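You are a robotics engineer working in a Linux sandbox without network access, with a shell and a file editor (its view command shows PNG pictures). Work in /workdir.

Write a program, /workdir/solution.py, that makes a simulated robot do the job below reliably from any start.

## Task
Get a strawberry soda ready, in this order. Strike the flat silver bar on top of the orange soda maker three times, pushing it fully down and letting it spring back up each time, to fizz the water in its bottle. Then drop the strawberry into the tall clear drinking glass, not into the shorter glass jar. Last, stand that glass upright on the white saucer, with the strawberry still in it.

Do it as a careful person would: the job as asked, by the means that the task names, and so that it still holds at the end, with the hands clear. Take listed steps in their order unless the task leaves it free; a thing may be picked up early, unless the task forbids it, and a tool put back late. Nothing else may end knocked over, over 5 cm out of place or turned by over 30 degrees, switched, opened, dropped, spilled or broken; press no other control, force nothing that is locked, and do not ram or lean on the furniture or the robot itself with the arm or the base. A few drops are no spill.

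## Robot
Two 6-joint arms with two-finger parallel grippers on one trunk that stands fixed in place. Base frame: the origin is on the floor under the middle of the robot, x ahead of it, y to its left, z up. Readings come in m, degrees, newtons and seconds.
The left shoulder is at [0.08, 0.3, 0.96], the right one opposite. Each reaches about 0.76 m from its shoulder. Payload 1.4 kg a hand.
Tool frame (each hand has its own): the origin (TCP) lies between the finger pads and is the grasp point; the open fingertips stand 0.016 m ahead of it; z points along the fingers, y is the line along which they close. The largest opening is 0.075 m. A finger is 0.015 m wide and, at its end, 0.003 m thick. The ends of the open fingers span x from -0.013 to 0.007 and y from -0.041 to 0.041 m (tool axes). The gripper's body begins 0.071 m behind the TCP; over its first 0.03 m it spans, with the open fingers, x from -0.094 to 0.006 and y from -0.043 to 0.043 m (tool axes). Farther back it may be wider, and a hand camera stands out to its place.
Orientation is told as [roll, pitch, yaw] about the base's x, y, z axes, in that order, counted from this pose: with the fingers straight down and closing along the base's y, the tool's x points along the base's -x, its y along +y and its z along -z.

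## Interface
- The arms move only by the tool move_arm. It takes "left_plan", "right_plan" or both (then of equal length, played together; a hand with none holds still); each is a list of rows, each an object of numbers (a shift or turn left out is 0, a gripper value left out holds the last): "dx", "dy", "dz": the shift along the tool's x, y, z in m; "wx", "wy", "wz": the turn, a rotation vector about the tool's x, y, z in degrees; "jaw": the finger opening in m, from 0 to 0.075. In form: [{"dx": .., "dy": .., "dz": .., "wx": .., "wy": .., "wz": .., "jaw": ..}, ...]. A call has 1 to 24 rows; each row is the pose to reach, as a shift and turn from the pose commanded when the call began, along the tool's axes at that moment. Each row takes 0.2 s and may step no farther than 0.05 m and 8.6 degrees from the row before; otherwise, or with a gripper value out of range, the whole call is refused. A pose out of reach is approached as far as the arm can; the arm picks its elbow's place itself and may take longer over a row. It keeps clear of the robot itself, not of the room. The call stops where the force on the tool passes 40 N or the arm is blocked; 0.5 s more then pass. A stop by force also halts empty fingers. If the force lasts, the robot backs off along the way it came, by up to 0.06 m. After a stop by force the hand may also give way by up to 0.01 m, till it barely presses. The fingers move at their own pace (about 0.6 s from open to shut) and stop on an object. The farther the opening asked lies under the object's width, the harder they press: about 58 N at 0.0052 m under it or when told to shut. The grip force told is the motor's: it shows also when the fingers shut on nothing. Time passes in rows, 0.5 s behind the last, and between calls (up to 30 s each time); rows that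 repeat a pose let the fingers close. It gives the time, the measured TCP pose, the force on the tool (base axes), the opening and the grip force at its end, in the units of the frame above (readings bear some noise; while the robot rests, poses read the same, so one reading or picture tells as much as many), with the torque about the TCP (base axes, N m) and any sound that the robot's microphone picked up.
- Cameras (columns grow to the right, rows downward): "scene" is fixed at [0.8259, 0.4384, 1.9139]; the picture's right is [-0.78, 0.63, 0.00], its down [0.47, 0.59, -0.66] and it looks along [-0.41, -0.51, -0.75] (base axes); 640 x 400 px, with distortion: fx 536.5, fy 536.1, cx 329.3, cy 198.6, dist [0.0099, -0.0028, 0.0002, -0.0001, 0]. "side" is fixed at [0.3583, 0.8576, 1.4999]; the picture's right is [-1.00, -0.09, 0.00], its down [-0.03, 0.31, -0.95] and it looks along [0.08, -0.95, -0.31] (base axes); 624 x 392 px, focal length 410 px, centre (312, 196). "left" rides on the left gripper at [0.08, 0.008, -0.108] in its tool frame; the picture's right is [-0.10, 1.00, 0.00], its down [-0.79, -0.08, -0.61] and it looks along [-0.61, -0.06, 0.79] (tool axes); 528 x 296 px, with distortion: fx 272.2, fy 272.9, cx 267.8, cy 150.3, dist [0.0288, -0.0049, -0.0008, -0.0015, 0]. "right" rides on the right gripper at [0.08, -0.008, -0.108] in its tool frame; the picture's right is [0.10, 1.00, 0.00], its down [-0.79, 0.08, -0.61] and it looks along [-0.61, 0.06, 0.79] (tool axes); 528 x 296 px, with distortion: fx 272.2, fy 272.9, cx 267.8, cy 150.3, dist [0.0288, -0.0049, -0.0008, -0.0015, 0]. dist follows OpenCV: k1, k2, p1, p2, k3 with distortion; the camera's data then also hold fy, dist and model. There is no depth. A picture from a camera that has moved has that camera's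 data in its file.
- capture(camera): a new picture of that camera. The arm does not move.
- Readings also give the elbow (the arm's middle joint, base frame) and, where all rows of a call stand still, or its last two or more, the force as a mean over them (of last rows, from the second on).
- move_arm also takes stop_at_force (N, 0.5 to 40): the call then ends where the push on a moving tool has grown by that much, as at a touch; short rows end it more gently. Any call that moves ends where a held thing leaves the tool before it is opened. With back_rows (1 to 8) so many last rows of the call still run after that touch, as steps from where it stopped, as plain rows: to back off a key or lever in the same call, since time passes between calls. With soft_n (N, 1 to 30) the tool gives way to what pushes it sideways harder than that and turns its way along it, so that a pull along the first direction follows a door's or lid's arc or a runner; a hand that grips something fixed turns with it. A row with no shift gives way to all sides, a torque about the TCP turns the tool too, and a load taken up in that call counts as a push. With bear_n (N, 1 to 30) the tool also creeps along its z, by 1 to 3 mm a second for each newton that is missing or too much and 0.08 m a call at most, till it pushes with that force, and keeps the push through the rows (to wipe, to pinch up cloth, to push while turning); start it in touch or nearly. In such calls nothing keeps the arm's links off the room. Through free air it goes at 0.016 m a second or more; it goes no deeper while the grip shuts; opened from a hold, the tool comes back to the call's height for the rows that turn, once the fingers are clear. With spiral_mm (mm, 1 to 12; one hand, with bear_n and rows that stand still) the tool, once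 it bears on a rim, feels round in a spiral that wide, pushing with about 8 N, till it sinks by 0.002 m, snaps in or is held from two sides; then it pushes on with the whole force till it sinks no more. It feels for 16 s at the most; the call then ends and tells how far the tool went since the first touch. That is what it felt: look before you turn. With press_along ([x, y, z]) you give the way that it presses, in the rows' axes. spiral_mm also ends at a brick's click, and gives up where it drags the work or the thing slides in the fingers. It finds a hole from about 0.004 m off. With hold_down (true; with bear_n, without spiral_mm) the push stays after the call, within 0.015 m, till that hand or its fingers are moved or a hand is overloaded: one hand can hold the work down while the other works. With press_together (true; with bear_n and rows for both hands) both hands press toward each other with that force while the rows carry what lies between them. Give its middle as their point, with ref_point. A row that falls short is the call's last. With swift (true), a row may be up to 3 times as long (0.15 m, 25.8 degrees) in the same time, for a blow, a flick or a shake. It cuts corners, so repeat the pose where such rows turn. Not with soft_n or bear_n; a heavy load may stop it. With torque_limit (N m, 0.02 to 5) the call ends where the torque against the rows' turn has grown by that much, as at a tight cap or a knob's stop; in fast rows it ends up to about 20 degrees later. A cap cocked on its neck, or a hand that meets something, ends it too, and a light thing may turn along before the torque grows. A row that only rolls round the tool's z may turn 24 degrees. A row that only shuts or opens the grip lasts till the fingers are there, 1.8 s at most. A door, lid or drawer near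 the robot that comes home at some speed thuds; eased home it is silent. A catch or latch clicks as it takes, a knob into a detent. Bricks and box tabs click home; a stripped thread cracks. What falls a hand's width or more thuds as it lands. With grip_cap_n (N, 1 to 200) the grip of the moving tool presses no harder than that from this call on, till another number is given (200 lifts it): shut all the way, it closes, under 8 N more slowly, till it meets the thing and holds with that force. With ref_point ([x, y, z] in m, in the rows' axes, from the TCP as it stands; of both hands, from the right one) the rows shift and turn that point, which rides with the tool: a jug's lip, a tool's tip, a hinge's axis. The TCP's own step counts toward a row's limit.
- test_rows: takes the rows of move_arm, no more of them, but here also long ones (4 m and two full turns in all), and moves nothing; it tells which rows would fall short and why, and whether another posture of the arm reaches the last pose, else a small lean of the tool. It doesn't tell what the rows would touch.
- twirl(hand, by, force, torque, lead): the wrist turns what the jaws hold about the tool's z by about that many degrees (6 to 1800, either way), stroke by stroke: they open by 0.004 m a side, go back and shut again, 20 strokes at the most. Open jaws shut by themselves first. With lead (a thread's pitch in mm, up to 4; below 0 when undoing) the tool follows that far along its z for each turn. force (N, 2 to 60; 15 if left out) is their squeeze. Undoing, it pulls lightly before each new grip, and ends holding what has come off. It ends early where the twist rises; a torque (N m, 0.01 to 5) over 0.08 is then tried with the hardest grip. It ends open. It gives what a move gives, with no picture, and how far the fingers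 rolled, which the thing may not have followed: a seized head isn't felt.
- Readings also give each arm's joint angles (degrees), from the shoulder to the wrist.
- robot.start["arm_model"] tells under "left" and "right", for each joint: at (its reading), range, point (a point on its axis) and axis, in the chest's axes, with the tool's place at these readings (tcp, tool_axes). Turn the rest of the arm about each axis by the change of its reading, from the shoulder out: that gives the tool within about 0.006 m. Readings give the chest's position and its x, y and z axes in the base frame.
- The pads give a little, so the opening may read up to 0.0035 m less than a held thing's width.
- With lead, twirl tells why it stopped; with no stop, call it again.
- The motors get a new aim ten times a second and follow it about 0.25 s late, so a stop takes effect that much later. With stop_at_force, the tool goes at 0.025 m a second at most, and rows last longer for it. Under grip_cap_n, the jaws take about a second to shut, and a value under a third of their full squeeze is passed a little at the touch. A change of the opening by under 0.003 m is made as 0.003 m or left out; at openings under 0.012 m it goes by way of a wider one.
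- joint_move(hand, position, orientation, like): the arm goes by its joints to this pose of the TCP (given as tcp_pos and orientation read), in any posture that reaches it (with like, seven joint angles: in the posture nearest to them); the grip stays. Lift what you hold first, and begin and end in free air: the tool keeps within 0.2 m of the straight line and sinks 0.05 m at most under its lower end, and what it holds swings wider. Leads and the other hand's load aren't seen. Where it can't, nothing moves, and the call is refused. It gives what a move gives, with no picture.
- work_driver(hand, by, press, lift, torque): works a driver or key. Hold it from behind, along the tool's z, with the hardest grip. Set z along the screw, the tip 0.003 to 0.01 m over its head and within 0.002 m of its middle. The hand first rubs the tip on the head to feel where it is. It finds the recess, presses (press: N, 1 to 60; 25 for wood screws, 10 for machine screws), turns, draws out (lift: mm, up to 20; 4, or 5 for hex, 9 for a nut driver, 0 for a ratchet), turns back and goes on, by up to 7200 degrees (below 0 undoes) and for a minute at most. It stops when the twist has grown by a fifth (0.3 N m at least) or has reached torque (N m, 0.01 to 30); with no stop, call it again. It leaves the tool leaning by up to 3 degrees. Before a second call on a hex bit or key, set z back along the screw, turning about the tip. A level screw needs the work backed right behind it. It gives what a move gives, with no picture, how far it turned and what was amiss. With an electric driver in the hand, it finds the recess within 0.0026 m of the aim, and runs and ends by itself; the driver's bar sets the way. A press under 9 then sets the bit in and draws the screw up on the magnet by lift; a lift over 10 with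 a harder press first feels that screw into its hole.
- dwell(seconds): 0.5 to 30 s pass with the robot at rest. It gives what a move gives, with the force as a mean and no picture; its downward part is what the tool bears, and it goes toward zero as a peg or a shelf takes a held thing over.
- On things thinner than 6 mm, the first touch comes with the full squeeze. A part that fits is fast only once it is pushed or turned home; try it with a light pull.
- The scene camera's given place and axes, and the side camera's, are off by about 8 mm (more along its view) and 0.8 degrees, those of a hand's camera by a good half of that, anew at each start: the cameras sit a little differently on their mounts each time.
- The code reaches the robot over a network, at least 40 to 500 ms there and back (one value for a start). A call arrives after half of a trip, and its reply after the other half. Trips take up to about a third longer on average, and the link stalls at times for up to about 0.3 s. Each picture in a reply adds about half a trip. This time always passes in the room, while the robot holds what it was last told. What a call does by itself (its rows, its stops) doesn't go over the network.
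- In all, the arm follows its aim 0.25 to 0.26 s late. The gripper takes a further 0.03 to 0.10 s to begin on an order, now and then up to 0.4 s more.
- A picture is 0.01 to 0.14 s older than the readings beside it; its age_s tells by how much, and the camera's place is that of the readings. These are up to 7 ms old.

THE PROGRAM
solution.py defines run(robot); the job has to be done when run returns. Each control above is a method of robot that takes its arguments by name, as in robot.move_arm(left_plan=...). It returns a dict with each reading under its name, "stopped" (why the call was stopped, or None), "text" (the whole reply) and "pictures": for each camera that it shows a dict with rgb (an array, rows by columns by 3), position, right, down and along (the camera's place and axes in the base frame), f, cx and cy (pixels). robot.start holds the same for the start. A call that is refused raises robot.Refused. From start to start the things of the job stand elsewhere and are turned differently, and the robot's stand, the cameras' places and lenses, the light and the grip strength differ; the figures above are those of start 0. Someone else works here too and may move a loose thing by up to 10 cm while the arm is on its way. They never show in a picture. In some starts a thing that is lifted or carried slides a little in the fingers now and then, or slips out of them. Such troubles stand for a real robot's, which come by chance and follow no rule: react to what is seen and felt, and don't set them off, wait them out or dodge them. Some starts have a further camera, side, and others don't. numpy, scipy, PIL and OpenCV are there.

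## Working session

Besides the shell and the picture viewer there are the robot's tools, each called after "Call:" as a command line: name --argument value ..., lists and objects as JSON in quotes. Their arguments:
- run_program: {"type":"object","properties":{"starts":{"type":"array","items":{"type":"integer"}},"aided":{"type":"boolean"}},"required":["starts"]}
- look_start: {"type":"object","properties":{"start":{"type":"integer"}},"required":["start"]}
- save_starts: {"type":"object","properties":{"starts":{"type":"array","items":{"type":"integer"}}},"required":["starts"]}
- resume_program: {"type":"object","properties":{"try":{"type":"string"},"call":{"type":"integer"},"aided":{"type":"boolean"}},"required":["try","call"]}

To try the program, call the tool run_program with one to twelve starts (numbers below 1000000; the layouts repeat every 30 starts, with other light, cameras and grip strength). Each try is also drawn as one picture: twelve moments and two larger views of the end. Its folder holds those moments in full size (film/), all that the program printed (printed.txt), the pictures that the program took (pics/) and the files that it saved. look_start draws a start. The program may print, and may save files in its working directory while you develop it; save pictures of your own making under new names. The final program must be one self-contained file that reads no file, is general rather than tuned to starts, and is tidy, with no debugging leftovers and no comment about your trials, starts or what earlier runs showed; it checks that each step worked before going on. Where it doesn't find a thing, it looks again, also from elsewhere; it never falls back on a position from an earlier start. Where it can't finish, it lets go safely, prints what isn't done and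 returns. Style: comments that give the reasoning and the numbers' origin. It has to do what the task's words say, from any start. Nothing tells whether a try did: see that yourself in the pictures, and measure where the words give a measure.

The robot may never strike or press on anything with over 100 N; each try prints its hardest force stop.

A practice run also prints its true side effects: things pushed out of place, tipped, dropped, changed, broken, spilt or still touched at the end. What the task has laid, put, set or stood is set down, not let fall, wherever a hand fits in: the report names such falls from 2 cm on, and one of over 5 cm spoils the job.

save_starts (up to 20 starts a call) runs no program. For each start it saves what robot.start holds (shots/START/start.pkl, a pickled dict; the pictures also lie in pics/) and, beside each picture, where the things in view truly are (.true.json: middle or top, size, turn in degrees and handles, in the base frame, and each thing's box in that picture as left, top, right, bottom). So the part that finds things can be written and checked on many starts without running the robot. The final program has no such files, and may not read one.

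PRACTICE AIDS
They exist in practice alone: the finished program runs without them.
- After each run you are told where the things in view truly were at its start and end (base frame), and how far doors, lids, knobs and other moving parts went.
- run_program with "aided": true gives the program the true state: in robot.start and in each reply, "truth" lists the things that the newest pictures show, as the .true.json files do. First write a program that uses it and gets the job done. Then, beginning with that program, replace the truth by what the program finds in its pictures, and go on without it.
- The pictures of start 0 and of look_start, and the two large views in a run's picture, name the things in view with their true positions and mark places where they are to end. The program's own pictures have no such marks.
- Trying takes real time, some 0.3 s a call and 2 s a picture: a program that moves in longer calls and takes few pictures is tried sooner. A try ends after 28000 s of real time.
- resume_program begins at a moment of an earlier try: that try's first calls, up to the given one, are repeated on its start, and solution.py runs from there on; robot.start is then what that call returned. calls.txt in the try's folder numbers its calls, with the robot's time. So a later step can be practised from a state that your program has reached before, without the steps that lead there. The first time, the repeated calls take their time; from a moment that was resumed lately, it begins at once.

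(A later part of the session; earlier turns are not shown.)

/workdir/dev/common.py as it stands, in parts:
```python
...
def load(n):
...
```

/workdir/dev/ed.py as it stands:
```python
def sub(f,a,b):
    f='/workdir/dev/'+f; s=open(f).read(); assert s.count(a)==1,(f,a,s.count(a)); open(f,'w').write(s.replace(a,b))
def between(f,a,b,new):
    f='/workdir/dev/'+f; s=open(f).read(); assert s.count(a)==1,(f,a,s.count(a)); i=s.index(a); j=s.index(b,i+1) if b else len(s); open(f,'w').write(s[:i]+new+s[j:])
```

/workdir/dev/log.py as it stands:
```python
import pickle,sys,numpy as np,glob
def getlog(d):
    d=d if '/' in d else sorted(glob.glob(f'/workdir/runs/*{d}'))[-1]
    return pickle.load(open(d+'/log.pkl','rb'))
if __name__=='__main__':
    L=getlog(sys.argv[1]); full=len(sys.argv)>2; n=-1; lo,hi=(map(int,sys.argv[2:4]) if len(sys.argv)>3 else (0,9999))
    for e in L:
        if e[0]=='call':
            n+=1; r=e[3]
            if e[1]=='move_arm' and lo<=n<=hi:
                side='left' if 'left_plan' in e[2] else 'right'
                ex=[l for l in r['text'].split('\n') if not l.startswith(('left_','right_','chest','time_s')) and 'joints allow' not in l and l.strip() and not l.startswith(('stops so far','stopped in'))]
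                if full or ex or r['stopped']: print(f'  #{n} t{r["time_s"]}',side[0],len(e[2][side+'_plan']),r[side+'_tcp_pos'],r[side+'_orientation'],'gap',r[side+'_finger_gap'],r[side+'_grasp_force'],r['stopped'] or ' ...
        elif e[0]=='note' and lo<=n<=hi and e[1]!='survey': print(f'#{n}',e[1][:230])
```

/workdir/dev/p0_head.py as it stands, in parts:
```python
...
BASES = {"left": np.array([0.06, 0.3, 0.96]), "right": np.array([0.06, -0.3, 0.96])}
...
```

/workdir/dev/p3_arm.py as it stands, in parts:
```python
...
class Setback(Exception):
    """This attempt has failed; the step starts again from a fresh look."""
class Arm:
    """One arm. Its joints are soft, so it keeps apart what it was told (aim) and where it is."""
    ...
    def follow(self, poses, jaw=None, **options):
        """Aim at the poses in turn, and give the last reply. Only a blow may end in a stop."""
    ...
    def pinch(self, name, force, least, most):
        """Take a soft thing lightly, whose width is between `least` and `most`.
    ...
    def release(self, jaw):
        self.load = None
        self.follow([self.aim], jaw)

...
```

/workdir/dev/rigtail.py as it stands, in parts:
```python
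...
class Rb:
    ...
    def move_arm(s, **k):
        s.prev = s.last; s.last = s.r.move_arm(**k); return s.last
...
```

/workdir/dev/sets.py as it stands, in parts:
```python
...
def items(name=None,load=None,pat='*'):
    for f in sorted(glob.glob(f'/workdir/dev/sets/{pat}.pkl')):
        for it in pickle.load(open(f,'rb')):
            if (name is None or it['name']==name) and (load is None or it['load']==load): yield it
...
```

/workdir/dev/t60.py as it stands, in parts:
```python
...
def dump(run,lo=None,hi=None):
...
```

Call:
resume_program --try "095_start38" --call 91 --aided true

```text
start 38: the program ran to its end; ended at 723 s after 542 calls; force stops 0; side effects: berry broken; picture: runs/110_start38/film.png
truly, at the start (base frame, m): soda maker lever middle [0.766, 0.17, 1.245], turned to -0.0 degrees (shut 0.0, open 8.0); strawberry middle [0.449, 0.058, 0.905], turned 106.0 degrees; water glass middle [0.548, -0.074, 0.945], turned -32.0 degrees; saucer middle [0.564, 0.209, 0.902], turned 97.0 degrees; berry bowl middle [0.53, -0.55, 0.916], turned 90.0 degrees; utensil drawer middle [0.6, 0.4, 0.748], slid to 0.0 (shut 0.0, open 0.359); spoon drawer middle [0.601, -0.185, 0.748], slid to 0.0 (shut 0.0, open 0.359); scrub brush middle [0.51, 0.59, 0.925], turned 90.0 degrees; ice maker water jug middle [0.709, -0.306, 0.995], turned -90.0 degrees; ice bin middle [0.71, -0.194, 0.965], turned -90.0 degrees
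truly, at the end (base frame, m): soda maker lever middle [0.766, 0.17, 1.245], turned to -0.0 degrees (shut 0.0, open 8.0); strawberry middle [0.45, 0.058, 0.905], turned 106.0 degrees; water glass middle [0.548, -0.074, 0.945], turned -32.0 degrees; saucer middle [0.564, 0.209, 0.902], turned 97.0 degrees; soda maker bottle middle [0.73, 0.17, 1.012], turned -90.0 degrees; scrub brush middle [0.51, 0.59, 0.925], turned 90.0 degrees; ice bin middle [0.71, -0.194, 0.965], turned -90.0 degrees; soda maker seal middle [0.73, 0.17, 1.138], slid to -0.0 (shut 0.0, open 0.008); utensil drawer middle [0.6, 0.4, 0.748], slid to 0.0 (shut 0.0, open 0.359); soda maker middle [0.78, 0.17, 1.055], turned -90.0 degrees
truly, parts that move: soda maker lever turns from 0 (shut) to 8 (open) degrees: -0 at the start, -0 to -0 on the way, -0 at the end; utensil drawer slides from 0 (shut) to 359 (open) mm: 0 at the start, 0 to 0 on the way, 0 at the end; spoon drawer slides from 0 (shut) to 359 (open) mm: 0 at the start, 0 to 0 on the way, 0 at the end; soda maker seal slides from 0 (shut) to 8 (open) mm: -0 at the start, -0 to -0 on the way, -0 at the end
200 0.026 90 T [(1.0, 62), (1.1, 16), (1.2, 3), (1.4, 1), (1.7, 1), (5.6, 4), (5.7, 3)]
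  F [(0, 79), (1, 7), (2, 2), (5, 2)] G [(24.5, 2), (25.5, 76), (26.0, 5), (26.5, 7)]
200 0.0255 90 T [(1.0, 73), (1.1, 15), (1.2, 1), (1.5, 1)]
  F [(0, 90)] G [(25.5, 90)]
```

```bash
cd /workdir/runs/110_start38 && python3 -c "
import pickle
a=pickle.load(open('rig.pkl','rb'))
print(' '.join(f'{s[3]}>{s[1]}/{s[2]}[{s[0]}]' for s in a[0][:60]))"
```

```text
47.9>26.2/0.7[1.0] 48.3>26.4/0.6[5.7] 50.3>26.4/0.5[5.6] 47.4>26.5/0.3[5.6] 49.5>24.7/5.4[1.1] 49.6>26.0/1.2[1.2] 47.9>26.2/1.6[1.1] 47.3>26.4/0.8[5.6] 48.3>26.4/0.5[5.7] 49.5>24.7/4.9[1.2] 49.6>26.0/1.3[1.0] 47.9>26.2/1.5[1.0] 49.1>26.4/0.6[5.6] 49.3>26.4/0.7[5.7] 48.5>25.5/0.1[1.7] 49.5>25.5/0.1[1.0] 50.5>25.5/0.0[1.1] 49.5>25.5/0.1[1.0] 48.5>25.5/0.1[1.0] 47.4>25.5/0.0[1.0] 48.5>25.5/0.1[1.0] 49.5>25.5/0.1[1.0] 50.5>25.5/0.0[1.0] 50.5>25.5/0.1[1.1] 48.5>25.5/0.1[1.0] 50.5>25.5/0.0[1.0] 48.5>25.5/0.1[1.0] 49.5>25.5/0.0[1.0] 47.4>25.5/0.1[1.0] 47.4>25.5/0.0[1.0] 47.4>25.5/0.0[1.1] 50.5>25.5/0.2[1.0] 49.5>25.5/0.0[1.1] 50.5>25.5/0.1[1.0] 49.5>25.5/0.0[1.1] 48.5>25.5/0.0[1.0] 49.5>25.5/0.1[1.1] 49.5>25.5/0.1[1.1] 50.5>25.5/0.2[1.0] 48.5>25.5/0.1[1.0] 50.5>25.5/0.1[1.0] 49.5>25.5/0.0[1.1] 50.5>25.5/0.0[1.0] 48.5>25.5/0.0[1.0] 49.5>25.5/0.0[1.0] 48.5>25.5/0.1[1.0] 49.5>25.5/0.1[1.0] 47.4>25.5/0.1[1.0] 47.4>25.5/0.1[1.0] 47.4>25.5/0.1[1.0] 49.5>25.5/0.1[1.0] 48.5>25.5/0.0[1.0] 50.5>25.5/0.0[1.1] 50.5>25.5/0.0[1.0] 48.5>25.5/0.1[1.0] 50.5>25.5/0.0[1.0] 49.5>25.5/0.1[1.0] 50.5>25.5/0.0[1.0] 48.5>25.5/0.1[1.0] 47.4>25.5/0.1[1.1]
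```

```bash
cd /workdir/dev && cat > rig27.py <<'E'
import numpy as np, collections, pickle, time
N = 150
def run(robot):
    side = min(('left', 'right'), key=lambda s: robot.start[s + '_tcp_pos'][2]); T = [robot.start['time_s']]
    def mv(rows, **k):
        r = robot.move_arm(**{side+'_plan': rows}, **k)
        out = (round(r['time_s'] - T[0], 1), round(r[side+'_finger_gap'] * 1000, 1), r[side+'_grasp_force'])
        T[0] = r['time_s']
        return out
    mv([{'dz': -0.001}]); rng = np.random.default_rng(2); log = []; empty = 0
    for i in range(N):
        mv([{'jaw': 0.06}], grip_cap_n=200); mv([{'jaw': 0.049}]); o = mv([{'dz': 0.0}])
        s = mv([{'jaw': 0.0255}], grip_cap_n=5); log.append(s + (o[1],))
        empty += s[1] < 25.8 and s[2] < 0.5
        if empty >= 3: break
    print(len(log), 'T', sorted(collections.Counter(s[0] for s in log).items()))
    print('  F', sorted(collections.Counter(round(s[2]) for s in log).items()), 'G', sorted(collections.Counter(round(s[1] * 2) / 2 for s in log).items()))
    print(' '.join(f'{s[3]}>{s[1]}/{s[2]}[{s[0]}]' for s in log[-25:]))
    pickle.dump(log, open('rig.pkl', 'wb'))
    mv([{'jaw': 0.049}])
E
cp rig27.py ../solution.py
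```

```text
(no output)
```

Call:
resume_program --try "095_start38" --call 91 --aided true

```text
start 38: the program ran to its end; ended at 156 s after 14 calls; force stops 0; side effects: berry broken; picture: runs/111_start38/film.png
truly, at the start (base frame, m): soda maker lever middle [0.766, 0.17, 1.245], turned to -0.0 degrees (shut 0.0, open 8.0); strawberry middle [0.449, 0.058, 0.905], turned 106.0 degrees; water glass middle [0.548, -0.074, 0.945], turned -32.0 degrees; saucer middle [0.564, 0.209, 0.902], turned 97.0 degrees; berry bowl middle [0.53, -0.55, 0.916], turned 90.0 degrees; utensil drawer middle [0.6, 0.4, 0.748], slid to 0.0 (shut 0.0, open 0.359); spoon drawer middle [0.601, -0.185, 0.748], slid to 0.0 (shut 0.0, open 0.359); scrub brush middle [0.51, 0.59, 0.925], turned 90.0 degrees; ice maker water jug middle [0.709, -0.306, 0.995], turned -90.0 degrees; ice bin middle [0.71, -0.194, 0.965], turned -90.0 degrees
truly, at the end (base frame, m): soda maker lever middle [0.766, 0.17, 1.245], turned to -0.0 degrees (shut 0.0, open 8.0); strawberry middle [0.448, 0.058, 0.905], turned 105.0 degrees; water glass middle [0.548, -0.074, 0.945], turned -32.0 degrees; saucer middle [0.564, 0.209, 0.902], turned 97.0 degrees; soda maker bottle middle [0.73, 0.17, 1.012], turned -90.0 degrees; scrub brush middle [0.51, 0.59, 0.925], turned 90.0 degrees; ice bin middle [0.71, -0.194, 0.965], turned -90.0 degrees; soda maker seal middle [0.73, 0.17, 1.138], slid to -0.0 (shut 0.0, open 0.008); utensil drawer middle [0.6, 0.4, 0.748], slid to 0.0 (shut 0.0, open 0.359); soda maker middle [0.78, 0.17, 1.055], turned -90.0 degrees
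truly, parts that move: soda maker lever turns from 0 (shut) to 8 (open) degrees: -0 at the start, -0 to -0 on the way, -0 at the end; utensil drawer slides from 0 (shut) to 359 (open) mm: 0 at the start, 0 to 0 on the way, 0 at the end; spoon drawer slides from 0 (shut) to 359 (open) mm: 0 at the start, 0 to 0 on the way, 0 at the end; soda maker seal slides from 0 (shut) to 8 (open) mm: -0 at the start, -0 to -0 on the way, -0 at the end
3 T [(2.3, 2), (2.8, 1)]
  F [(0, 3)] G [(24.5, 2), (25.5, 1)]
49.0>25.3/0.1[2.8] 49.3>24.3/0.1[2.3] 49.3>24.3/0.1[2.3]
```

```bash
cd /workdir/dev && cat > rig28.py <<'E'
import numpy as np, collections, pickle, time
N = 50
def run(robot):
    side = min(('left', 'right'), key=lambda s: robot.start[s + '_tcp_pos'][2]); T = [robot.start['time_s']]
    def mv(rows, **k):
        r = robot.move_arm(**{side+'_plan': rows}, **k)
        out = (round(r['time_s'] - T[0], 1), round(r[side+'_finger_gap'] * 1000, 1), r[side+'_grasp_force'])
        T[0] = r['time_s']
        return out
    logs = collections.defaultdict(list)
    for i in range(N):
        for hard in (1, 0):
            for order in (0.0255, 0.0222):
                if hard: mv([{'jaw': order + 0.0345}], grip_cap_n=200); mv([{'jaw': order + 0.0235}]); o = mv([{'dz': 0.0}])
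                else: o = mv([{'jaw': order + 0.0235}])
                s = mv([{'jaw': order}], grip_cap_n=5); logs[hard, order].append(s + (o[1],))
    for k, log in logs.items():
        print(k, 'T', sorted(collections.Counter(s[0] for s in log).items()))
        print('  F', sorted(collections.Counter(round(s[2]) for s in log).items()), 'G', sorted(collections.Counter(round(s[1] * 2) / 2 for s in log).items()))
        print('  long', ' '.join(f'{s[3]}>{s[1]}/{s[2]}[{s[0]}]' for s in log if s[0] > 2.45))
    pickle.dump(dict(logs), open('rig.pkl', 'wb'))
    mv([{'jaw': 0.049}])
E
cp rig28.py ../solution.py
```

```text
(no output)
```

Call:
resume_program --try "095_start38" --call 92 --aided true

```text
start 38: the program ran to its end; ended at 960 s after 601 calls; force stops 0; side effects: berry broken; picture: runs/112_start38/film.png
truly, at the start (base frame, m): soda maker lever middle [0.766, 0.17, 1.245], turned to -0.0 degrees (shut 0.0, open 8.0); strawberry middle [0.449, 0.058, 0.905], turned 106.0 degrees; water glass middle [0.548, -0.074, 0.945], turned -32.0 degrees; saucer middle [0.564, 0.209, 0.902], turned 97.0 degrees; berry bowl middle [0.53, -0.55, 0.916], turned 90.0 degrees; utensil drawer middle [0.6, 0.4, 0.748], slid to 0.0 (shut 0.0, open 0.359); spoon drawer middle [0.601, -0.185, 0.748], slid to 0.0 (shut 0.0, open 0.359); scrub brush middle [0.51, 0.59, 0.925], turned 90.0 degrees; ice maker water jug middle [0.709, -0.306, 0.995], turned -90.0 degrees; ice bin middle [0.71, -0.194, 0.965], turned -90.0 degrees
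truly, at the end (base frame, m): soda maker lever middle [0.766, 0.17, 1.245], turned to -0.0 degrees (shut 0.0, open 8.0); strawberry middle [0.45, 0.058, 0.905], turned 105.0 degrees; water glass middle [0.548, -0.074, 0.945], turned -32.0 degrees; saucer middle [0.564, 0.209, 0.902], turned 97.0 degrees; soda maker bottle middle [0.73, 0.17, 1.012], turned -90.0 degrees; scrub brush middle [0.51, 0.59, 0.925], turned 90.0 degrees; ice bin middle [0.71, -0.194, 0.965], turned -90.0 degrees; soda maker seal middle [0.73, 0.17, 1.138], slid to -0.0 (shut 0.0, open 0.008); utensil drawer middle [0.6, 0.4, 0.748], slid to 0.0 (shut 0.0, open 0.359); soda maker middle [0.78, 0.17, 1.055], turned -90.0 degrees
truly, parts that move: soda maker lever turns from 0 (shut) to 8 (open) degrees: -0 at the start, -0 to -0 on the way, -0 at the end; utensil drawer slides from 0 (shut) to 359 (open) mm: 0 at the start, 0 to 0 on the way, 0 at the end; spoon drawer slides from 0 (shut) to 359 (open) mm: 0 at the start, 0 to 0 on the way, 0 at the end; soda maker seal slides from 0 (shut) to 8 (open) mm: -0 at the start, -0 to -0 on the way, -0 at the end
(1, 0.0255) T [(2.0, 16), (2.1, 5), (2.2, 21), (2.3, 6), (2.4, 2)]
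  F [(0, 50)] G [(24.0, 6), (24.5, 11), (25.0, 14), (25.5, 6), (26.5, 6), (27.0, 7)]
  long 
(1, 0.0222) T [(2.0, 20), (2.1, 4), (2.2, 19), (2.3, 7)]
  F [(0, 6), (1, 1), (2, 16), (3, 15), (4, 11), (5, 1)] G [(21.5, 3), (22.0, 21), (22.5, 20), (23.5, 6)]
  long 
(0, 0.0255) T [(2.0, 15), (2.1, 3), (2.2, 23), (2.3, 5), (2.4, 4)]
  F [(0, 50)] G [(24.0, 7), (24.5, 11), (25.0, 12), (25.5, 5), (26.5, 6), (27.0, 9)]
  long 
(0, 0.0222) T [(2.0, 14), (2.1, 9), (2.2, 22), (2.3, 3), (2.4, 2)]
  F [(0, 9), (1, 2), (2, 10), (3, 17), (4, 11), (6, 1)] G [(21.5, 3), (22.0, 26), (22.5, 12), (23.0, 1), (23.5, 8)]
  long
```

```bash
cd /workdir/runs && cat 089_start38/printed.txt; python3 -c "
import pickle
a=pickle.load(open('089_start38/rig.pkl','rb'))
print(' '.join(str(s) for s in a[0]))"; tail -12 089_start38/solution.py; for r in 105 106 107 081; do echo == $r; cat ${r}_start38/solution.py | head -16; done; cat 091*/printed.txt | cut -c1-900; cat 084*/printed.txt | cut -c380-900
```

```text
5 0.026 25 T [('1.2', 5), ('1.4', 16), ('1.5', 4)] 
  F [(0, 15), (1, 6), (2, 2), (3, 1), (27, 1)] L []
broken [(1.4, 25.7, 0.1, '', 38.6), (1.2, 26.5, 0.0, '', 38.6), (1.4, 24.7, 0.2, '', 37.6), (1.2, 25.7, 0.0, '', 37.6), (1.4, 25.7, 0.2, '', 38.6), (1.4, 26.5, 0.1, '', 39.6), (1.4, 26.5, 0.1, '', 39.6), (1.4, 24.7, 0.1, '', 37.6)]
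5 0.026 [(1.5, 26.2, 1.0, '', 38.9), (1.2, 26.4, 0.9, '', 38.2), (1.4, 26.4, 0.8, '', 39.3), (1.4, 27.4, 0.0, '', 37.4), (1.4, 25.8, 1.9, '', 38.4), (1.2, 26.9, 0.1, '', 38.8), (1.5, 25.3, 3.2, '', 37.7), (1.4, 27.4, 0.1, '', 37.4), (1.2, 25.8, 2.0, '', 37.4), (1.4, 26.0, 1.6, '', 38.8), (1.4, 26.2, 1.4, '', 38.9), (1.4, 27.2, 0.1, '', 37.2), (1.4, 25.7, 1.6, '', 38.2), (1.4, 25.8, 1.5, '', 38.6), (1.5, 25.3, 2.3, '', 37.9), (1.4, 22.1, 27.6, '', 38.4), (1.5, 26.5, 0.1, '', 39.6), (1.4, 25.7, 0.1, '', 38.6), (1.2, 26.5, 0.0, '', 38.6), (1.4, 24.7, 0.2, '', 37.6), (1.2, 25.7, 0.0, '', 37.6), (1.4, 25.7, 0.2, '', 38.6), (1.4, 26.5, 0.1, '', 39.6), (1.4, 26.5, 0.1, '', 39.6), (1.4, 24.7, 0.1, '', 37.6)]
    for cap, order in CASES:
        log = []
        for i in range(N):
            o = mv([{'jaw': rng.uniform(0.037, 0.040)}], grip_cap_n=cap)
            s = mv([{'jaw': order}]); log.append(s + (o[1],))
            if s[1] < 25.4 and s[2] < 0.6: empty += 1
            if empty >= 2: break
        all_.append((cap, order, log))
        print(cap, order, len(log), 'T', sorted(collections.Counter(str(s[0]) + s[3] for s in log).items()), '\n  F', sorted(collections.Counter(int(s[2]) for s in log).items()), 'L', [s for s in log if s[3]][:5])
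        if empty >= 2: print('broken', log[-8:]); break
    pickle.dump(all_, open('rig.pkl', 'wb'))
    mv([{'jaw': 0.049}])
== 105
def run(robot):
    r = robot.move_arm(right_plan=[dict(dx=-0.0008, dz=-0.0018)])
    print(r['time_s'], r['right_tcp_pos'])
    r = robot.move_arm(right_plan=[dict(jaw=0.0255)], grip_cap_n=5)
    print(r['time_s'], r['right_tcp_pos'], r['right_finger_gap'], r['right_grasp_force'], r['right_force'], r['right_wrist_torque'])
== 106
def run(robot):
    r = robot.move_arm(right_plan=[dict(dx=0.0)])
    print(r['time_s'], r['right_tcp_pos'])
    r = robot.move_arm(right_plan=[dict(jaw=0.0255)], grip_cap_n=5)
    print(r['time_s'], r['right_tcp_pos'], r['right_finger_gap'], r['right_grasp_force'], r['right_force'], r['right_wrist_torque'])
== 107
def run(robot):
    r = robot.move_arm(right_plan=[dict(dx=-0.0008 * 2, dz=-0.0018 * 2)])
    print(r['time_s'], r['right_tcp_pos'])
    r = robot.move_arm(right_plan=[dict(jaw=0.0255)], grip_cap_n=5)
    print(r['time_s'], r['right_tcp_pos'], r['right_finger_gap'], r['right_grasp_force'], r['right_force'], r['right_wrist_torque'])
== 081
import numpy as np
PRE = 'dwell'
def run(robot):
    side = 'right'
    def show(tag, r):
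        print(tag, r['time_s'], r[side+'_tcp_pos'], r[side+'_orientation'], r[side+'_finger_gap'], r[side+'_grasp_force'], r[side+'_force'], r['stopped'] or '')
    def mv(rows, **k):
        return robot.move_arm(**{side+'_plan': rows}, **k)
    show('start', robot.start)
    if PRE == 'dwell':
        show('dwell', robot.dwell(seconds=0.7))
    for i in range(4):
        show('close', mv([{'jaw': 0.0255}], grip_cap_n=5))
        show('open', mv([{'jaw': 0.049}]))
ODD [([(29.4, (1.3, 26.5, 0.2, '')), (29.6, (1.4, 26.5, 0.4, '')), (29.6, (0.8, 25.8, 1.5, '')), (28.9, (1.4, 26.2, 1.0, '')), (29.1, (1.3, 26.4, 0.9, '')), (29.2, (1.4, 25.7, 3.0, ''))], (1.8, 25.7, 2.0, '')), ([(30.8, (1.4, 26.7, 0.1, '')), (29.8, (1.3, 26.0, 1.6, '')), (29.1, (0.8, 25.5, 2.2, '')), (28.6, (1.3, 25.7, 0.1, '')), (28.7, (1.4, 24.7, 0.0, '')), (27.7, (0.8, 23.6, 0.1, ''))], (1.8, 23.6, 0.1, ''))]
11 grips; cycles [(2, 2), (3, 4), (4, 1), (5, 1), (6, 3)]
force [(0, 1), (2, 7), (3, 3)] gap [23.6 25.3 25.7]
times [(0.8, 12), (0.9, 2), (1.3, 20), (1.4, 9)] L []
changed []

.9, 3), (2.0, 4), (2.1, 1), (2.6, 1)]
```

```bash
cd /workdir/dev && cat > rig29.py <<'E'
import numpy as np, collections, pickle, time
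N = 450
def run(robot):
    side = min(('left', 'right'), key=lambda s: robot.start[s + '_tcp_pos'][2]); T = [robot.start['time_s']]
    def rd(r):
        out = (round(r['time_s'] - T[0], 1), round(r[side+'_finger_gap'] * 1000, 1), r[side+'_grasp_force'])
        T[0] = r['time_s']
        return out
    def mv(rows, **k): return rd(robot.move_arm(**{side+'_plan': rows}, **k))
    log = []; rng = np.random.default_rng(3)
    for i in range(N):
        order = rng.uniform(0.0218, 0.0232)
        o = mv([{'jaw': rng.uniform(0.034, 0.037)}], grip_cap_n=5)
        s = mv([{'jaw': order}]); log.append((o, round(order * 1000, 2), s))
    print('T', sorted(collections.Counter(s[2][0] for s in log).items()))
    print('F', sorted(collections.Counter(round(s[2][2]) for s in log).items()))
    print('odd', *[s for s in log if s[2][0] > 1.75 or s[2][2] > 7])
    print('open T', sorted(collections.Counter(s[0][0] for s in log).items()))
    pickle.dump(log, open('rig.pkl', 'wb'))
    mv([{'jaw': 0.049}])
E
cp rig29.py ../solution.py
```

```text
(no output)
```

Call:
resume_program --try "095_start38" --call 92 --aided true

```text
start 38: the program ran to its end; ended at 1233 s after 901 calls; force stops 0; side effects: berry broken; picture: runs/113_start38/film.png
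truly, at the start (base frame, m): soda maker lever middle [0.766, 0.17, 1.245], turned to -0.0 degrees (shut 0.0, open 8.0); strawberry middle [0.449, 0.058, 0.905], turned 106.0 degrees; water glass middle [0.548, -0.074, 0.945], turned -32.0 degrees; saucer middle [0.564, 0.209, 0.902], turned 97.0 degrees; berry bowl middle [0.53, -0.55, 0.916], turned 90.0 degrees; utensil drawer middle [0.6, 0.4, 0.748], slid to 0.0 (shut 0.0, open 0.359); spoon drawer middle [0.601, -0.185, 0.748], slid to 0.0 (shut 0.0, open 0.359); scrub brush middle [0.51, 0.59, 0.925], turned 90.0 degrees; ice maker water jug middle [0.709, -0.306, 0.995], turned -90.0 degrees; ice bin middle [0.71, -0.194, 0.965], turned -90.0 degrees
truly, at the end (base frame, m): soda maker lever middle [0.766, 0.17, 1.245], turned to -0.0 degrees (shut 0.0, open 8.0); strawberry middle [0.449, 0.059, 0.905], turned 105.0 degrees; water glass middle [0.548, -0.074, 0.945], turned -32.0 degrees; saucer middle [0.564, 0.209, 0.902], turned 97.0 degrees; soda maker bottle middle [0.73, 0.17, 1.012], turned -90.0 degrees; scrub brush middle [0.51, 0.59, 0.925], turned 90.0 degrees; ice bin middle [0.71, -0.194, 0.965], turned -90.0 degrees; soda maker seal middle [0.73, 0.17, 1.138], slid to -0.0 (shut 0.0, open 0.008); utensil drawer middle [0.6, 0.4, 0.748], slid to 0.0 (shut 0.0, open 0.359); soda maker middle [0.78, 0.17, 1.055], turned -90.0 degrees
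truly, parts that move: soda maker lever turns from 0 (shut) to 8 (open) degrees: -0 at the start, -0 to -0 on the way, -0 at the end; utensil drawer slides from 0 (shut) to 359 (open) mm: 0 at the start, 0 to 0 on the way, 0 at the end; spoon drawer slides from 0 (shut) to 359 (open) mm: 0 at the start, 0 to 0 on the way, 0 at the end; soda maker seal slides from 0 (shut) to 8 (open) mm: -0 at the start, -0 to -0 on the way, -0 at the end
T [(1.1, 1), (1.2, 57), (1.3, 26), (1.4, 235), (1.5, 62), (1.6, 57), (1.7, 9), (1.8, 2), (1.9, 1)]
F [(0, 416), (1, 11), (2, 9), (3, 3), (4, 7), (7, 3), (8, 1)]
odd ((1.0, 35.0, 0.0), 21.93, (1.2, 21.6, 7.8)) ((1.0, 36.2, 0.0), 22.4, (1.6, 21.4, 7.2)) ((1.0, 37.2, 0.0), 21.8, (1.9, 21.8, 3.5)) ((1.0, 36.7, 0.1), 22.72, (1.8, 23.6, 0.0)) ((1.0, 36.0, 0.0), 22.32, (1.8, 21.1, 0.2))
open T [(0.8, 36), (1.0, 322), (1.1, 78), (1.2, 10), (1.3, 4)]
```

```bash
cd /workdir/runs/113_start38 && python3 -c "
import pickle,numpy as np
a=pickle.load(open('rig.pkl','rb'))
print(' '.join(f'{o[1]}>{d}:{s[1]}/{s[2]}[{s[0]}]' for o,d,s in a[:48]))
e=np.array([s[1]-d for o,d,s in a[60:]]); print(np.histogram(e,np.arange(-2.5,2.6,0.25))[0])
print([(i,s[1],s[2]) for i,(o,d,s) in enumerate(a) if s[2]>0.6][-10:])
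"; cat ../085_start38/printed.txt | cut -c1-1500 | tail -3 | cut -c1-500
```

```text
34.3>21.92:21.9/3.5[1.7] 35.9>22.92:23.0/0.5[1.4] 35.0>21.93:21.6/7.8[1.2] 34.2>22.47:22.4/1.3[1.4] 34.5>22.83:22.8/0.8[1.2] 35.7>22.35:21.3/6.8[1.4] 36.2>22.4:21.4/7.2[1.6] 37.2>22.83:21.9/3.3[1.6] 35.9>22.2:21.8/3.6[1.4] 34.7>22.77:22.3/2.1[1.4] 37.2>21.8:21.8/3.5[1.9] 34.8>22.22:22.3/2.5[1.4] 36.4>23.05:24.1/0.1[1.5] 36.2>22.46:23.1/0.0[1.4] 36.2>21.84:21.9/3.0[1.4] 33.8>22.32:22.3/2.2[1.3] 37.2>22.72:22.6/1.6[1.4] 35.5>22.09:21.3/6.9[1.5] 36.0>22.22:21.8/4.2[1.6] 34.7>22.81:22.8/1.0[1.2] 35.9>22.96:23.8/0.0[1.5] 36.7>22.76:23.8/0.0[1.6] 36.7>22.4:22.3/2.3[1.4] 34.2>23.03:24.1/0.1[1.4] 35.2>22.99:23.1/0.4[1.3] 34.2>22.47:21.8/3.8[1.4] 34.8>22.78:23.0/1.1[1.2] 34.8>23.02:23.0/0.8[1.6] 35.0>22.59:22.3/2.0[1.4] 34.3>22.66:21.9/3.2[1.4] 35.9>22.05:21.8/3.9[1.4] 35.7>22.85:22.8/0.8[1.5] 34.8>23.09:22.3/1.8[1.4] 34.3>22.99:22.4/1.6[1.4] 35.5>23.15:23.5/0.0[1.2] 36.6>22.65:22.1/2.5[1.4] 36.0>22.9:23.1/0.0[1.4] 35.0>21.88:21.1/4.3[1.6] 34.2>21.92:21.1/0.1[1.6] 37.1>22.1:22.1/0.1[1.4] 35.0>21.98:23.1/0.2[1.5] 36.0>22.49:21.3/0.1[1.4] 36.2>23.15:24.1/0.1[1.2] 35.2>22.1:23.1/0.1[1.4] 34.2>22.79:24.1/0.1[1.4] 35.2>22.75:23.1/0.0[1.2] 36.2>22.63:21.3/0.0[1.5] 35.4>22.74:23.3/0.0[1.4]
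[ 0  0  0  4 28 32 29 28 37 49 21 27 39 36 31 28  1  0  0  0]
[(27, 23.0, 0.8), (28, 22.3, 2.0), (29, 21.9, 3.2), (30, 21.8, 3.9), (31, 22.8, 0.8), (32, 22.3, 1.8), (33, 22.4, 1.6), (35, 22.1, 2.5), (37, 21.1, 4.3), (189, 20.7, 0.7)]
21.9 23.2>21.1/7 23.1>21.1/8 23.1>21.3/6 22.2>21.1/7 22.2>21.9/4L 22.9>22.3/2 22.2>21.9/4L 22.1>21.8/4L[2.5] 22.7>22.3/0 22.2>21.3/0 22.2>21.3/0 22.2>21.3/0 22.2>22.3/0 22.2>21.3/0 22.2>22.3/0 21.4>21.3/0 21.4>21.3/0 21.4>21.3/0 21.2>21.3/0 21.4>21.4/0 21.6>21.4/0 21.4>21.4/0 21.4>21.4/0 21.4>21.4/0 21.4>21.4/0 21.4>20.6/1 20.5>20.6/1 20.5>20.7/0 20.7>22.8/0 20.7>20.9/0 20.9>20.7/0 20.9>22.8/0 20.9>22.8/0 19.8>22.8/0 19.8>22.8/0 19.8>21.8/0
21.4 22.7>22.8/0 22.7>21.8/0 22.7>21.8/0 22.7>22.8/0 22.7>20.2/2 22.2>22.3/0 22.2>22.3/0 22.2>22.4/0 22.6>22.4/0 22.6>22.6/0 22.6>22.6/0 22.6>22.6/0 21.6>21.6/0 21.6>21.6/0 21.6>21.6/0 21.6>21.6/0 21.6>21.6/0 21.6>21.8/0 21.7>21.8/0 21.7>20.7/0 21.7>20.7/0 20.9>22.8/0 20.9>22.8/0 20.9>20.7/1 20.9>22.8/0 20.9>22.8/0 20.9>22.8/0 20.9>20.7/0 20.9>20.7/0 20.9>20.7/0 20.9>22.8/0 20.9>20.9/0 19.8>20.2/2 20.2>20.4/1 20.4>20.6/1 20.5>20.7/0
20.7 22.7>20.1/2 23.1>22.1/0 23.1>20.4/1 22.2>21.3/0 22.2>21.3/0 22.2>19.9/3 22.7>21.8/0 22.7>20.2/2 22.2>22.3/0 22.2>21.3/0 22.2>22.3/0 22.2>22.3/0 22.2>22.1/0 22.1>22.1/0 22.1>19.7/3 21.7>21.8/0 21.7>21.8/0 21.7>21.8/0 21.7>21.8/0 21.7>21.8/0 21.7>21.8/0 20.7>20.9/0 20.9>20.2/2 21.2>20.4/1 21.4>21.4/0 21.4>21.4/0 21.4>21.4/0 20.4>20.6/1 20.5>20.6/1 20.5>20.1/2 20.0>20.2/2 20.4>20.4/1 20.4>19.9/3 19.8>20.2/2 20.2>20.4/2 20.4>19.9/3
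```

```bash
cd /workdir/runs && python3 -c "
import pickle,collections
a=pickle.load(open('082_start38/rig.pkl','rb'))
print(a[:2])
s=[x[-1] for x in a]
c=collections.defaultdict(list)
for t in s: c[t[1]].append(t[2])
for g in sorted(c): print(g,len(c[g]),min(c[g]),max(c[g]))
print(' '.join(f'{t[1]}' for t in s[:100]))
a=pickle.load(open('090_start38/rig.pkl','rb'))
print(a[:2])
"; tail -12 090_start38/solution.py
```

```text
[[(2.3, 24.8, 4.9, '')], [(2.3, 26.9, 0.1, '')]]
24.7 22 4.4 6.0
24.8 7 4.2 5.0
25.0 8 3.4 4.3
25.2 19 2.4 4.2
25.3 48 2.0 3.5
25.5 15 2.1 3.1
25.7 36 1.5 2.8
25.8 12 1.3 2.4
26.7 11 0.0 0.1
26.9 22 0.0 0.1
24.8 26.9 26.9 25.5 24.7 24.7 24.7 26.7 26.7 26.7 26.7 26.7 26.7 25.3 25.2 24.8 26.9 26.9 26.9 26.9 26.9 26.9 25.3 25.8 26.9 26.9 26.9 25.5 25.8 25.5 25.7 26.7 25.3 25.7 25.3 25.7 25.3 25.7 25.2 25.8 25.3 25.7 25.3 25.8 25.3 25.8 26.7 25.3 25.7 25.3 25.7 25.3 25.2 24.8 26.9 25.3 25.8 25.3 25.7 25.3 25.7 24.7 25.3 25.2 25.5 25.2 25.7 25.3 25.8 25.3 25.8 26.9 25.3 25.2 25.7 24.7 25.3 25.7 25.3 25.0 25.5 25.3 25.2 25.5 25.2 25.7 25.3 25.7 25.3 25.7 25.3 25.7 24.7 26.7 25.3 25.7 25.3 25.7 24.7 25.2
[(0.02572127892446046, (1.0, 29.9, 0.0, ''), (1.4, 26.2, 1.2, ''), (1.8, 26.2, 1.6, '')), (0.026510834653386682, (1.0, 30.3, 0.1, ''), (0.8, 27.2, 0.0, ''), (1.8, 27.2, 0.2, ''))]
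        log.append((aim, a, c, d))
        if d[1] < 25.6 and d[2] < 0.6: empty += 1
        if empty >= 2: print('BROKEN', log[-5:]); break
    pickle.dump(log, open('rig.pkl', 'wb'))
    print(len(log), 'steps', sorted(collections.Counter(round((x[1][1] - x[2][1]) * 2) / 2 for x in log).items()))
    print('open err', np.percentile([x[1][1] - 4 - x[0] * 1000 for x in log], [0, 10, 50, 90, 100]).round(1))
    print('times', sorted(collections.Counter(x[2][0] for x in log).items()), 'L', [x[1:] for x in log if x[2][3] or x[3][3]][:6])
    print('changed', [x[1:] for x in log if abs(x[2][1] - x[3][1]) > 0.4][:6])
    by = collections.defaultdict(list)
    for x in log: by[round((x[1][1] - 4) * 2) / 2].append(x[3])
    print({k: (len(v), float(round(np.mean([q[1] for q in v]), 1)), min(q[2] for q in v), max(q[2] for q in v)) for k, v in sorted(by.items())})
    mv([{'jaw': 0.049}])
```

```bash
cd /workdir/dev && cat > t102.py <<'E'
import sys,glob,os,numpy as np
from log import getlog
rows=[]
for d in sorted(sum([glob.glob(f'/workdir/runs/{p}_start*') for p in sys.argv[1:]],[])):
    if not os.path.exists(d+'/log.pkl'): continue
    try: L=getlog(d)
    except Exception: continue
    calls=[e for e in L if e[0]=='call' and e[1]!='capture']; out=[]
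    for p,e in zip(calls,calls[1:]):
        if e[1]=='move_arm' and e[2].get('grip_cap_n')==5:
            s='left' if 'left_plan' in e[2] else 'right'; r=e[3]
            out.append(f"{p[3][s+'_finger_gap']*1000:.1f}>{e[2][s+'_plan'][0]['jaw']*1000:.1f}:{r[s+'_finger_gap']*1000:.1f}/{r[s+'_grasp_force']}[{r['time_s']-p[3]['time_s']:.1f}]")
    print(d.split('/')[-1],*out[:7])
E
python3 t102.py 078 095 108; python3 -c "
import pickle,collections
a=pickle.load(open('/workdir/runs/090_start38/rig.pkl','rb'))
print(sorted((x[2][1],round(x[1][1]-2.7,1),x[2][2],x[2][0]) for x in a if 25.8<x[2][1]<26.6))"
```

```text
078_start14 49.0>25.5:25.6/3.0[2.0]
078_start16 49.0>25.5:24.8/4.3[2.4]
078_start18 48.8>25.5:25.0/5.4[2.4]
078_start25 49.0>25.5:25.5/2.0[2.2] 48.5>24.8:24.5/5.6[2.6]
078_start26 49.0>25.5:24.9/4.8[2.3]
078_start38 49.0>25.5:25.3/0.1[2.7] 49.3>24.8:24.3/0.0[2.3] 49.3>24.1:25.2/0.0[2.2] 49.1>23.4:24.1/0.1[2.2] 49.1>22.7:21.9/3.5[2.4]
078_start52 49.0>29.5:28.0/0.0[1.8] 49.0>28.8:28.2/0.0[1.8] 49.2>28.1:28.2/0.1[1.8] 49.2>27.4:27.1/0.0[2.0] 49.1>26.7:25.1/0.2[2.0] 49.1>26.0:27.1/0.0[2.2] 49.0>25.3:25.0/0.0[2.2]
078_start66 48.6>25.5:24.6/4.9[2.4]
078_start70 48.6>25.5:25.3/2.7[2.2]
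078_start72 48.9>25.5:24.6/4.3[2.3]
095_start36
095_start38 49.0>25.5:25.3/0.0[2.7] 49.3>24.5:24.3/0.0[2.2] 48.3>23.5:24.1/0.0[2.1] 47.3>23.3:22.4/2.4[2.2]
095_start41 49.1>25.5:24.9/4.3[2.3]
095_start43 48.7>25.5:25.2/3.5[2.1]
095_start50 48.8>25.5:24.8/5.2[2.5]
095_start52 49.0>25.5:24.2/1.3[2.2] 49.3>23.8:22.9/6.5[2.2]
095_start66 48.6>25.5:24.9/5.3[2.4]
095_start70 48.6>25.5:25.3/2.9[2.2]
095_start71 49.0>25.5:26.9/0.0[2.2] 49.0>25.5:24.9/4.9[2.2]
095_start73 49.0>25.5:24.8/5.1[2.4]
095_start74 49.0>25.5:25.0/4.5[2.3]
095_start75 48.9>25.5:25.0/0.0[2.3] 48.9>24.2:24.1/0.9[2.4] 48.1>23.6:23.5/2.2[2.3]
108_start25 49.0>25.5:24.8/4.4[2.4]
108_start26 49.0>25.5:24.9/4.3[2.3]
108_start33 48.8>25.5:25.3/0.0[2.4] 49.3>24.5:24.2/0.0[2.3] 48.2>23.4:23.1/0.0[2.3] 47.3>22.3:22.2/0.1[2.4] 49.3>21.4:21.1/0.0[2.6] 48.2>20.3:20.5/0.4[2.6] 46.4>19.8:18.9/2.8[2.6]
108_start36 49.1>25.5:25.0/3.9[2.1]
108_start38 49.0>25.5:24.8/4.6[2.2]
108_start41 49.1>25.5:24.9/5.0[2.3]
108_start52
108_start66 48.6>25.5:25.2/3.3[2.2]
[(26.0, 26.0, 1.9, 0.8), (26.0, 27.1, 1.1, 0.8), (26.0, 27.1, 1.1, 0.8), (26.0, 27.1, 1.1, 1.3), (26.0, 27.1, 1.2, 1.3), (26.0, 27.1, 1.2, 1.4), (26.0, 27.1, 1.5, 0.8), (26.0, 27.1, 1.6, 0.9), (26.0, 27.1, 1.6, 1.3), (26.0, 27.1, 1.6, 1.4), (26.2, 26.0, 1.2, 0.8), (26.2, 26.4, 0.3, 1.3), (26.2, 26.4, 0.7, 0.8), (26.2, 27.1, 0.7, 1.3), (26.2, 27.1, 0.9, 1.4), (26.2, 27.1, 1.0, 1.3), (26.2, 27.1, 1.3, 1.3), (26.2, 27.1, 1.6, 0.8), (26.2, 27.1, 1.7, 1.3), (26.2, 27.2, 0.5, 0.8), (26.2, 27.2, 0.7, 1.4), (26.2, 27.2, 0.8, 0.8), (26.2, 27.2, 0.8, 0.9), (26.2, 27.2, 0.9, 1.3), (26.2, 27.2, 0.9, 1.4), (26.2, 27.2, 1.1, 0.8), (26.2, 27.2, 1.1, 1.3), (26.2, 27.2, 1.2, 1.4), (26.2, 27.2, 1.3, 1.3), (26.2, 27.2, 1.4, 1.3), (26.2, 27.2, 1.6, 1.3), (26.2, 27.4, 0.5, 1.3), (26.2, 27.4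, 0.7, 1.3), (26.2, 27.4, 0.9, 1.3), (26.2, 27.4, 1.0, 1.4), (26.4, 26.4, 0.7, 0.8), (26.4, 26.5, 0.4, 0.8), (26.4, 26.5, 0.6, 1.3), (26.4, 27.4, 1.7, 1.3), (26.4, 27.6, 0.0, 1.3), (26.4, 27.6, 0.2, 0.8), (26.4, 27.6, 0.3, 0.9), (26.4, 27.6, 0.3, 1.3), (26.4, 27.6, 0.3, 1.4), (26.4, 27.6, 0.4, 0.8), (26.4, 27.6, 0.4, 0.8), (26.4, 27.6, 0.4, 0.9), (26.4, 27.6, 0.5, 1.3), (26.4, 27.6, 0.5, 1.4), (26.4, 27.6, 0.6, 1.3), (26.4, 27.6, 0.7, 0.8), (26.4, 27.6, 0.8, 1.3), (26.4, 27.6, 0.8, 1.3), (26.4, 27.6, 0.8, 1.3), (26.4, 27.6, 0.9, 1.3), (26.4, 27.6, 1.0, 0.8), (26.5, 26.7, 0.1, 1.4), (26.5, 26.7, 0.3, 1.3), (26.5, 26.9, 0.3, 1.4), (26.5, 27.7, 0.1, 1.3), (26.5, 27.7, 0.2, 0.9), (26.5, 27.7, 0.3, 1.3), (26.5, 27.7, 0.5, 0.8), (26.5, 27.7, 0.6, 0.8), (26.5, 27.7, 0.7, 0.8)]
```

```bash
cd /workdir/dev && python3 - <<'E'
from ed import *
between('p3_arm.py','''    def pinch(self, name, force, least, most):''','''    def release(self, jaw):''','''    def pinch(self, name, force, least, most):
        """Take a soft thing lightly, whose width is between `least` and `most`.

        The fingers move by 0.003 or not at all, whatever the cap on their force. When they rest on a
        thing and are still short of their aim, they make such a step, which crushes it. So they are
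        never aimed under the width that it may have, and a hold gets no new order. As they end up to
        0.0015 to either side of their aim, one closing in four or so then holds it.
        """
        afar = self.gap
        for attempt in range(40):
            with contextlib.suppress(Setback):  # a grip this light may be reported as lost while it holds
                self.follow([self.aim], most, grip_cap_n=force)
            note(name, 'gap', most, self.gap, self.squeeze)  #DEV
            if self.squeeze > 2:
                self.load, self.held_gap = name, self.gap
                return
            most = min(most, self.gap + 0.0004 * self.squeeze)  # thing and pads give less than this for each N
            self.release(afar - 0.001 * (attempt % 4))          # the next steps then end elsewhere
            if most < least:
                break
        raise Setback(f"the fingers missed the {name}")

''')
E
cat > rig30.py <<'E'

import collections, pickle
LOG = []
def note(*a, **k): LOG[-1].append((round(a[2] * 1000, 1), round(a[3] * 1000, 1), a[4]))
N = 70
def run(robot):
    side = min(BASES, key=lambda s: robot.start[s + '_tcp_pos'][2]); arm = Arm(robot, side); rng = np.random.default_rng(0)
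    for i in range(N):
        LOG.append([])
        try: arm.pinch('b', 5, 0.02, 0.0266)
        except Setback as e: print(e); break
        if arm.gap < 24e-3: print('narrow'); break
        if i % 3 == 0: arm.release(0.075)
        arm.release(rng.uniform(0.047, 0.051))
    print(len(LOG), 'grips', sum(map(len, LOG)), 'closings', sorted(collections.Counter(map(len, LOG)).items()))
    print('force', sorted(collections.Counter(int(l[-1][2]) for l in LOG).items()))
    s = [x for l in LOG for x in l]
    print('gaps', sorted(collections.Counter(x[1] for x in s).items()))
    print('max to go in touch', sorted(round(x[1] - x[0], 1) for x in s if x[2] > 0.35)[-8:])
    print('longest', max(LOG, key=len)); print('last', LOG[-1][:12])
    pickle.dump(LOG, open('rig.pkl', 'wb'))
E
cat p0_head.py p1_vis.py p2_find.py p3_arm.py rig30.py > ../solution.py
```

```text
(no output)
```

Call:
resume_program --try "095_start38" --call 91 --aided true

```text
start 38: the program ran to its end; ended at 2134 s after 1322 calls; force stops 0; side effects: none; picture: runs/114_start38/film.png
truly, at the start (base frame, m): soda maker lever middle [0.766, 0.17, 1.245], turned to -0.0 degrees (shut 0.0, open 8.0); strawberry middle [0.449, 0.058, 0.905], turned 106.0 degrees; water glass middle [0.548, -0.074, 0.945], turned -32.0 degrees; saucer middle [0.564, 0.209, 0.902], turned 97.0 degrees; berry bowl middle [0.53, -0.55, 0.916], turned 90.0 degrees; utensil drawer middle [0.6, 0.4, 0.748], slid to 0.0 (shut 0.0, open 0.359); spoon drawer middle [0.601, -0.185, 0.748], slid to 0.0 (shut 0.0, open 0.359); scrub brush middle [0.51, 0.59, 0.925], turned 90.0 degrees; ice maker water jug middle [0.709, -0.306, 0.995], turned -90.0 degrees; ice bin middle [0.71, -0.194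, 0.965], turned -90.0 degrees
truly, at the end (base frame, m): soda maker lever middle [0.766, 0.17, 1.245], turned to -0.0 degrees (shut 0.0, open 8.0); strawberry middle [0.449, 0.057, 0.905], turned 105.0 degrees; water glass middle [0.548, -0.074, 0.945], turned -32.0 degrees; saucer middle [0.564, 0.209, 0.902], turned 97.0 degrees; soda maker bottle middle [0.73, 0.17, 1.012], turned -90.0 degrees; scrub brush middle [0.51, 0.59, 0.925], turned 90.0 degrees; ice bin middle [0.71, -0.194, 0.965], turned -90.0 degrees; soda maker seal middle [0.73, 0.17, 1.138], slid to -0.0 (shut 0.0, open 0.008); utensil drawer middle [0.6, 0.4, 0.748], slid to 0.0 (shut 0.0, open 0.359); soda maker middle [0.78, 0.17, 1.055], turned -90.0 degrees
truly, parts that move: soda maker lever turns from 0 (shut) to 8 (open) degrees: -0 at the start, -0 to -0 on the way, -0 at the end; utensil drawer slides from 0 (shut) to 359 (open) mm: 0 at the start, 0 to 0 on the way, 0 at the end; spoon drawer slides from 0 (shut) to 359 (open) mm: 0 at the start, 0 to 0 on the way, 0 at the end; soda maker seal slides from 0 (shut) to 8 (open) mm: -0 at the start, -0 to -0 on the way, -0 at the end
70 grips 649 closings [(1, 3), (2, 2), (3, 6), (4, 7), (5, 6), (6, 7), (7, 6), (8, 4), (9, 2), (10, 3), (11, 5), (14, 2), (15, 3), (16, 4), (17, 2), (18, 2), (19, 1), (20, 1), (21, 1), (24, 1), (25, 1), (31, 1)]
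force [(2, 67), (3, 3)]
gaps [(25.3, 13), (25.5, 15), (25.7, 56), (25.8, 60), (26.0, 30), (26.2, 88), (26.4, 55), (26.5, 46), (26.7, 32), (26.9, 58), (27.0, 62), (27.2, 23), (27.4, 24), (27.5, 29), (27.7, 13), (27.9, 32), (28.1, 13)]
max to go in touch [0.1, 0.1, 0.1, 0.1, 0.2, 0.2, 0.2, 0.3]
longest [(26.6, 27.0, 0.0), (26.6, 27.0, 0.1), (26.6, 28.1, 0.0), (26.6, 28.1, 0.1), (26.6, 27.2, 0.0), (26.6, 27.2, 0.0), (26.6, 26.4, 1.0), (26.6, 27.4, 0.1), (26.6, 26.4, 0.8), (26.6, 27.4, 0.0), (26.6, 26.5, 0.5), (26.6, 25.8, 1.6), (26.4, 27.0, 0.0), (26.4, 26.2, 1.3), (26.4, 26.4, 0.9), (26.4, 27.4, 0.1), (26.4, 26.4, 0.1), (26.4, 27.4, 0.0), (26.4, 26.4, 0.5), (26.4, 25.8, 1.9), (26.4, 26.9, 0.1), (26.4, 26.9, 0.0), (26.4, 27.9, 0.1), (26.4, 27.9, 0.0), (26.4, 26.9, 0.0), (26.4, 26.7, 0.1), (26.4, 27.7, 0.0), (26.4, 26.7, 0.1), (26.4, 26.0, 2.0), (26.4, 27.0, 0.0), (26.4, 25.5, 2.6)]
last [(26.6, 27.4, 0.1), (26.6, 27.5, 0.0), (26.6, 26.5, 0.6), (26.6, 27.5, 0.0), (26.6, 27.5, 0.0), (26.6, 27.5, 0.1), (26.6, 26.5, 0.7), (26.6, 25.8, 1.4), (26.4, 26.9, 0.0), (26.4, 25.3, 2.7)]
```

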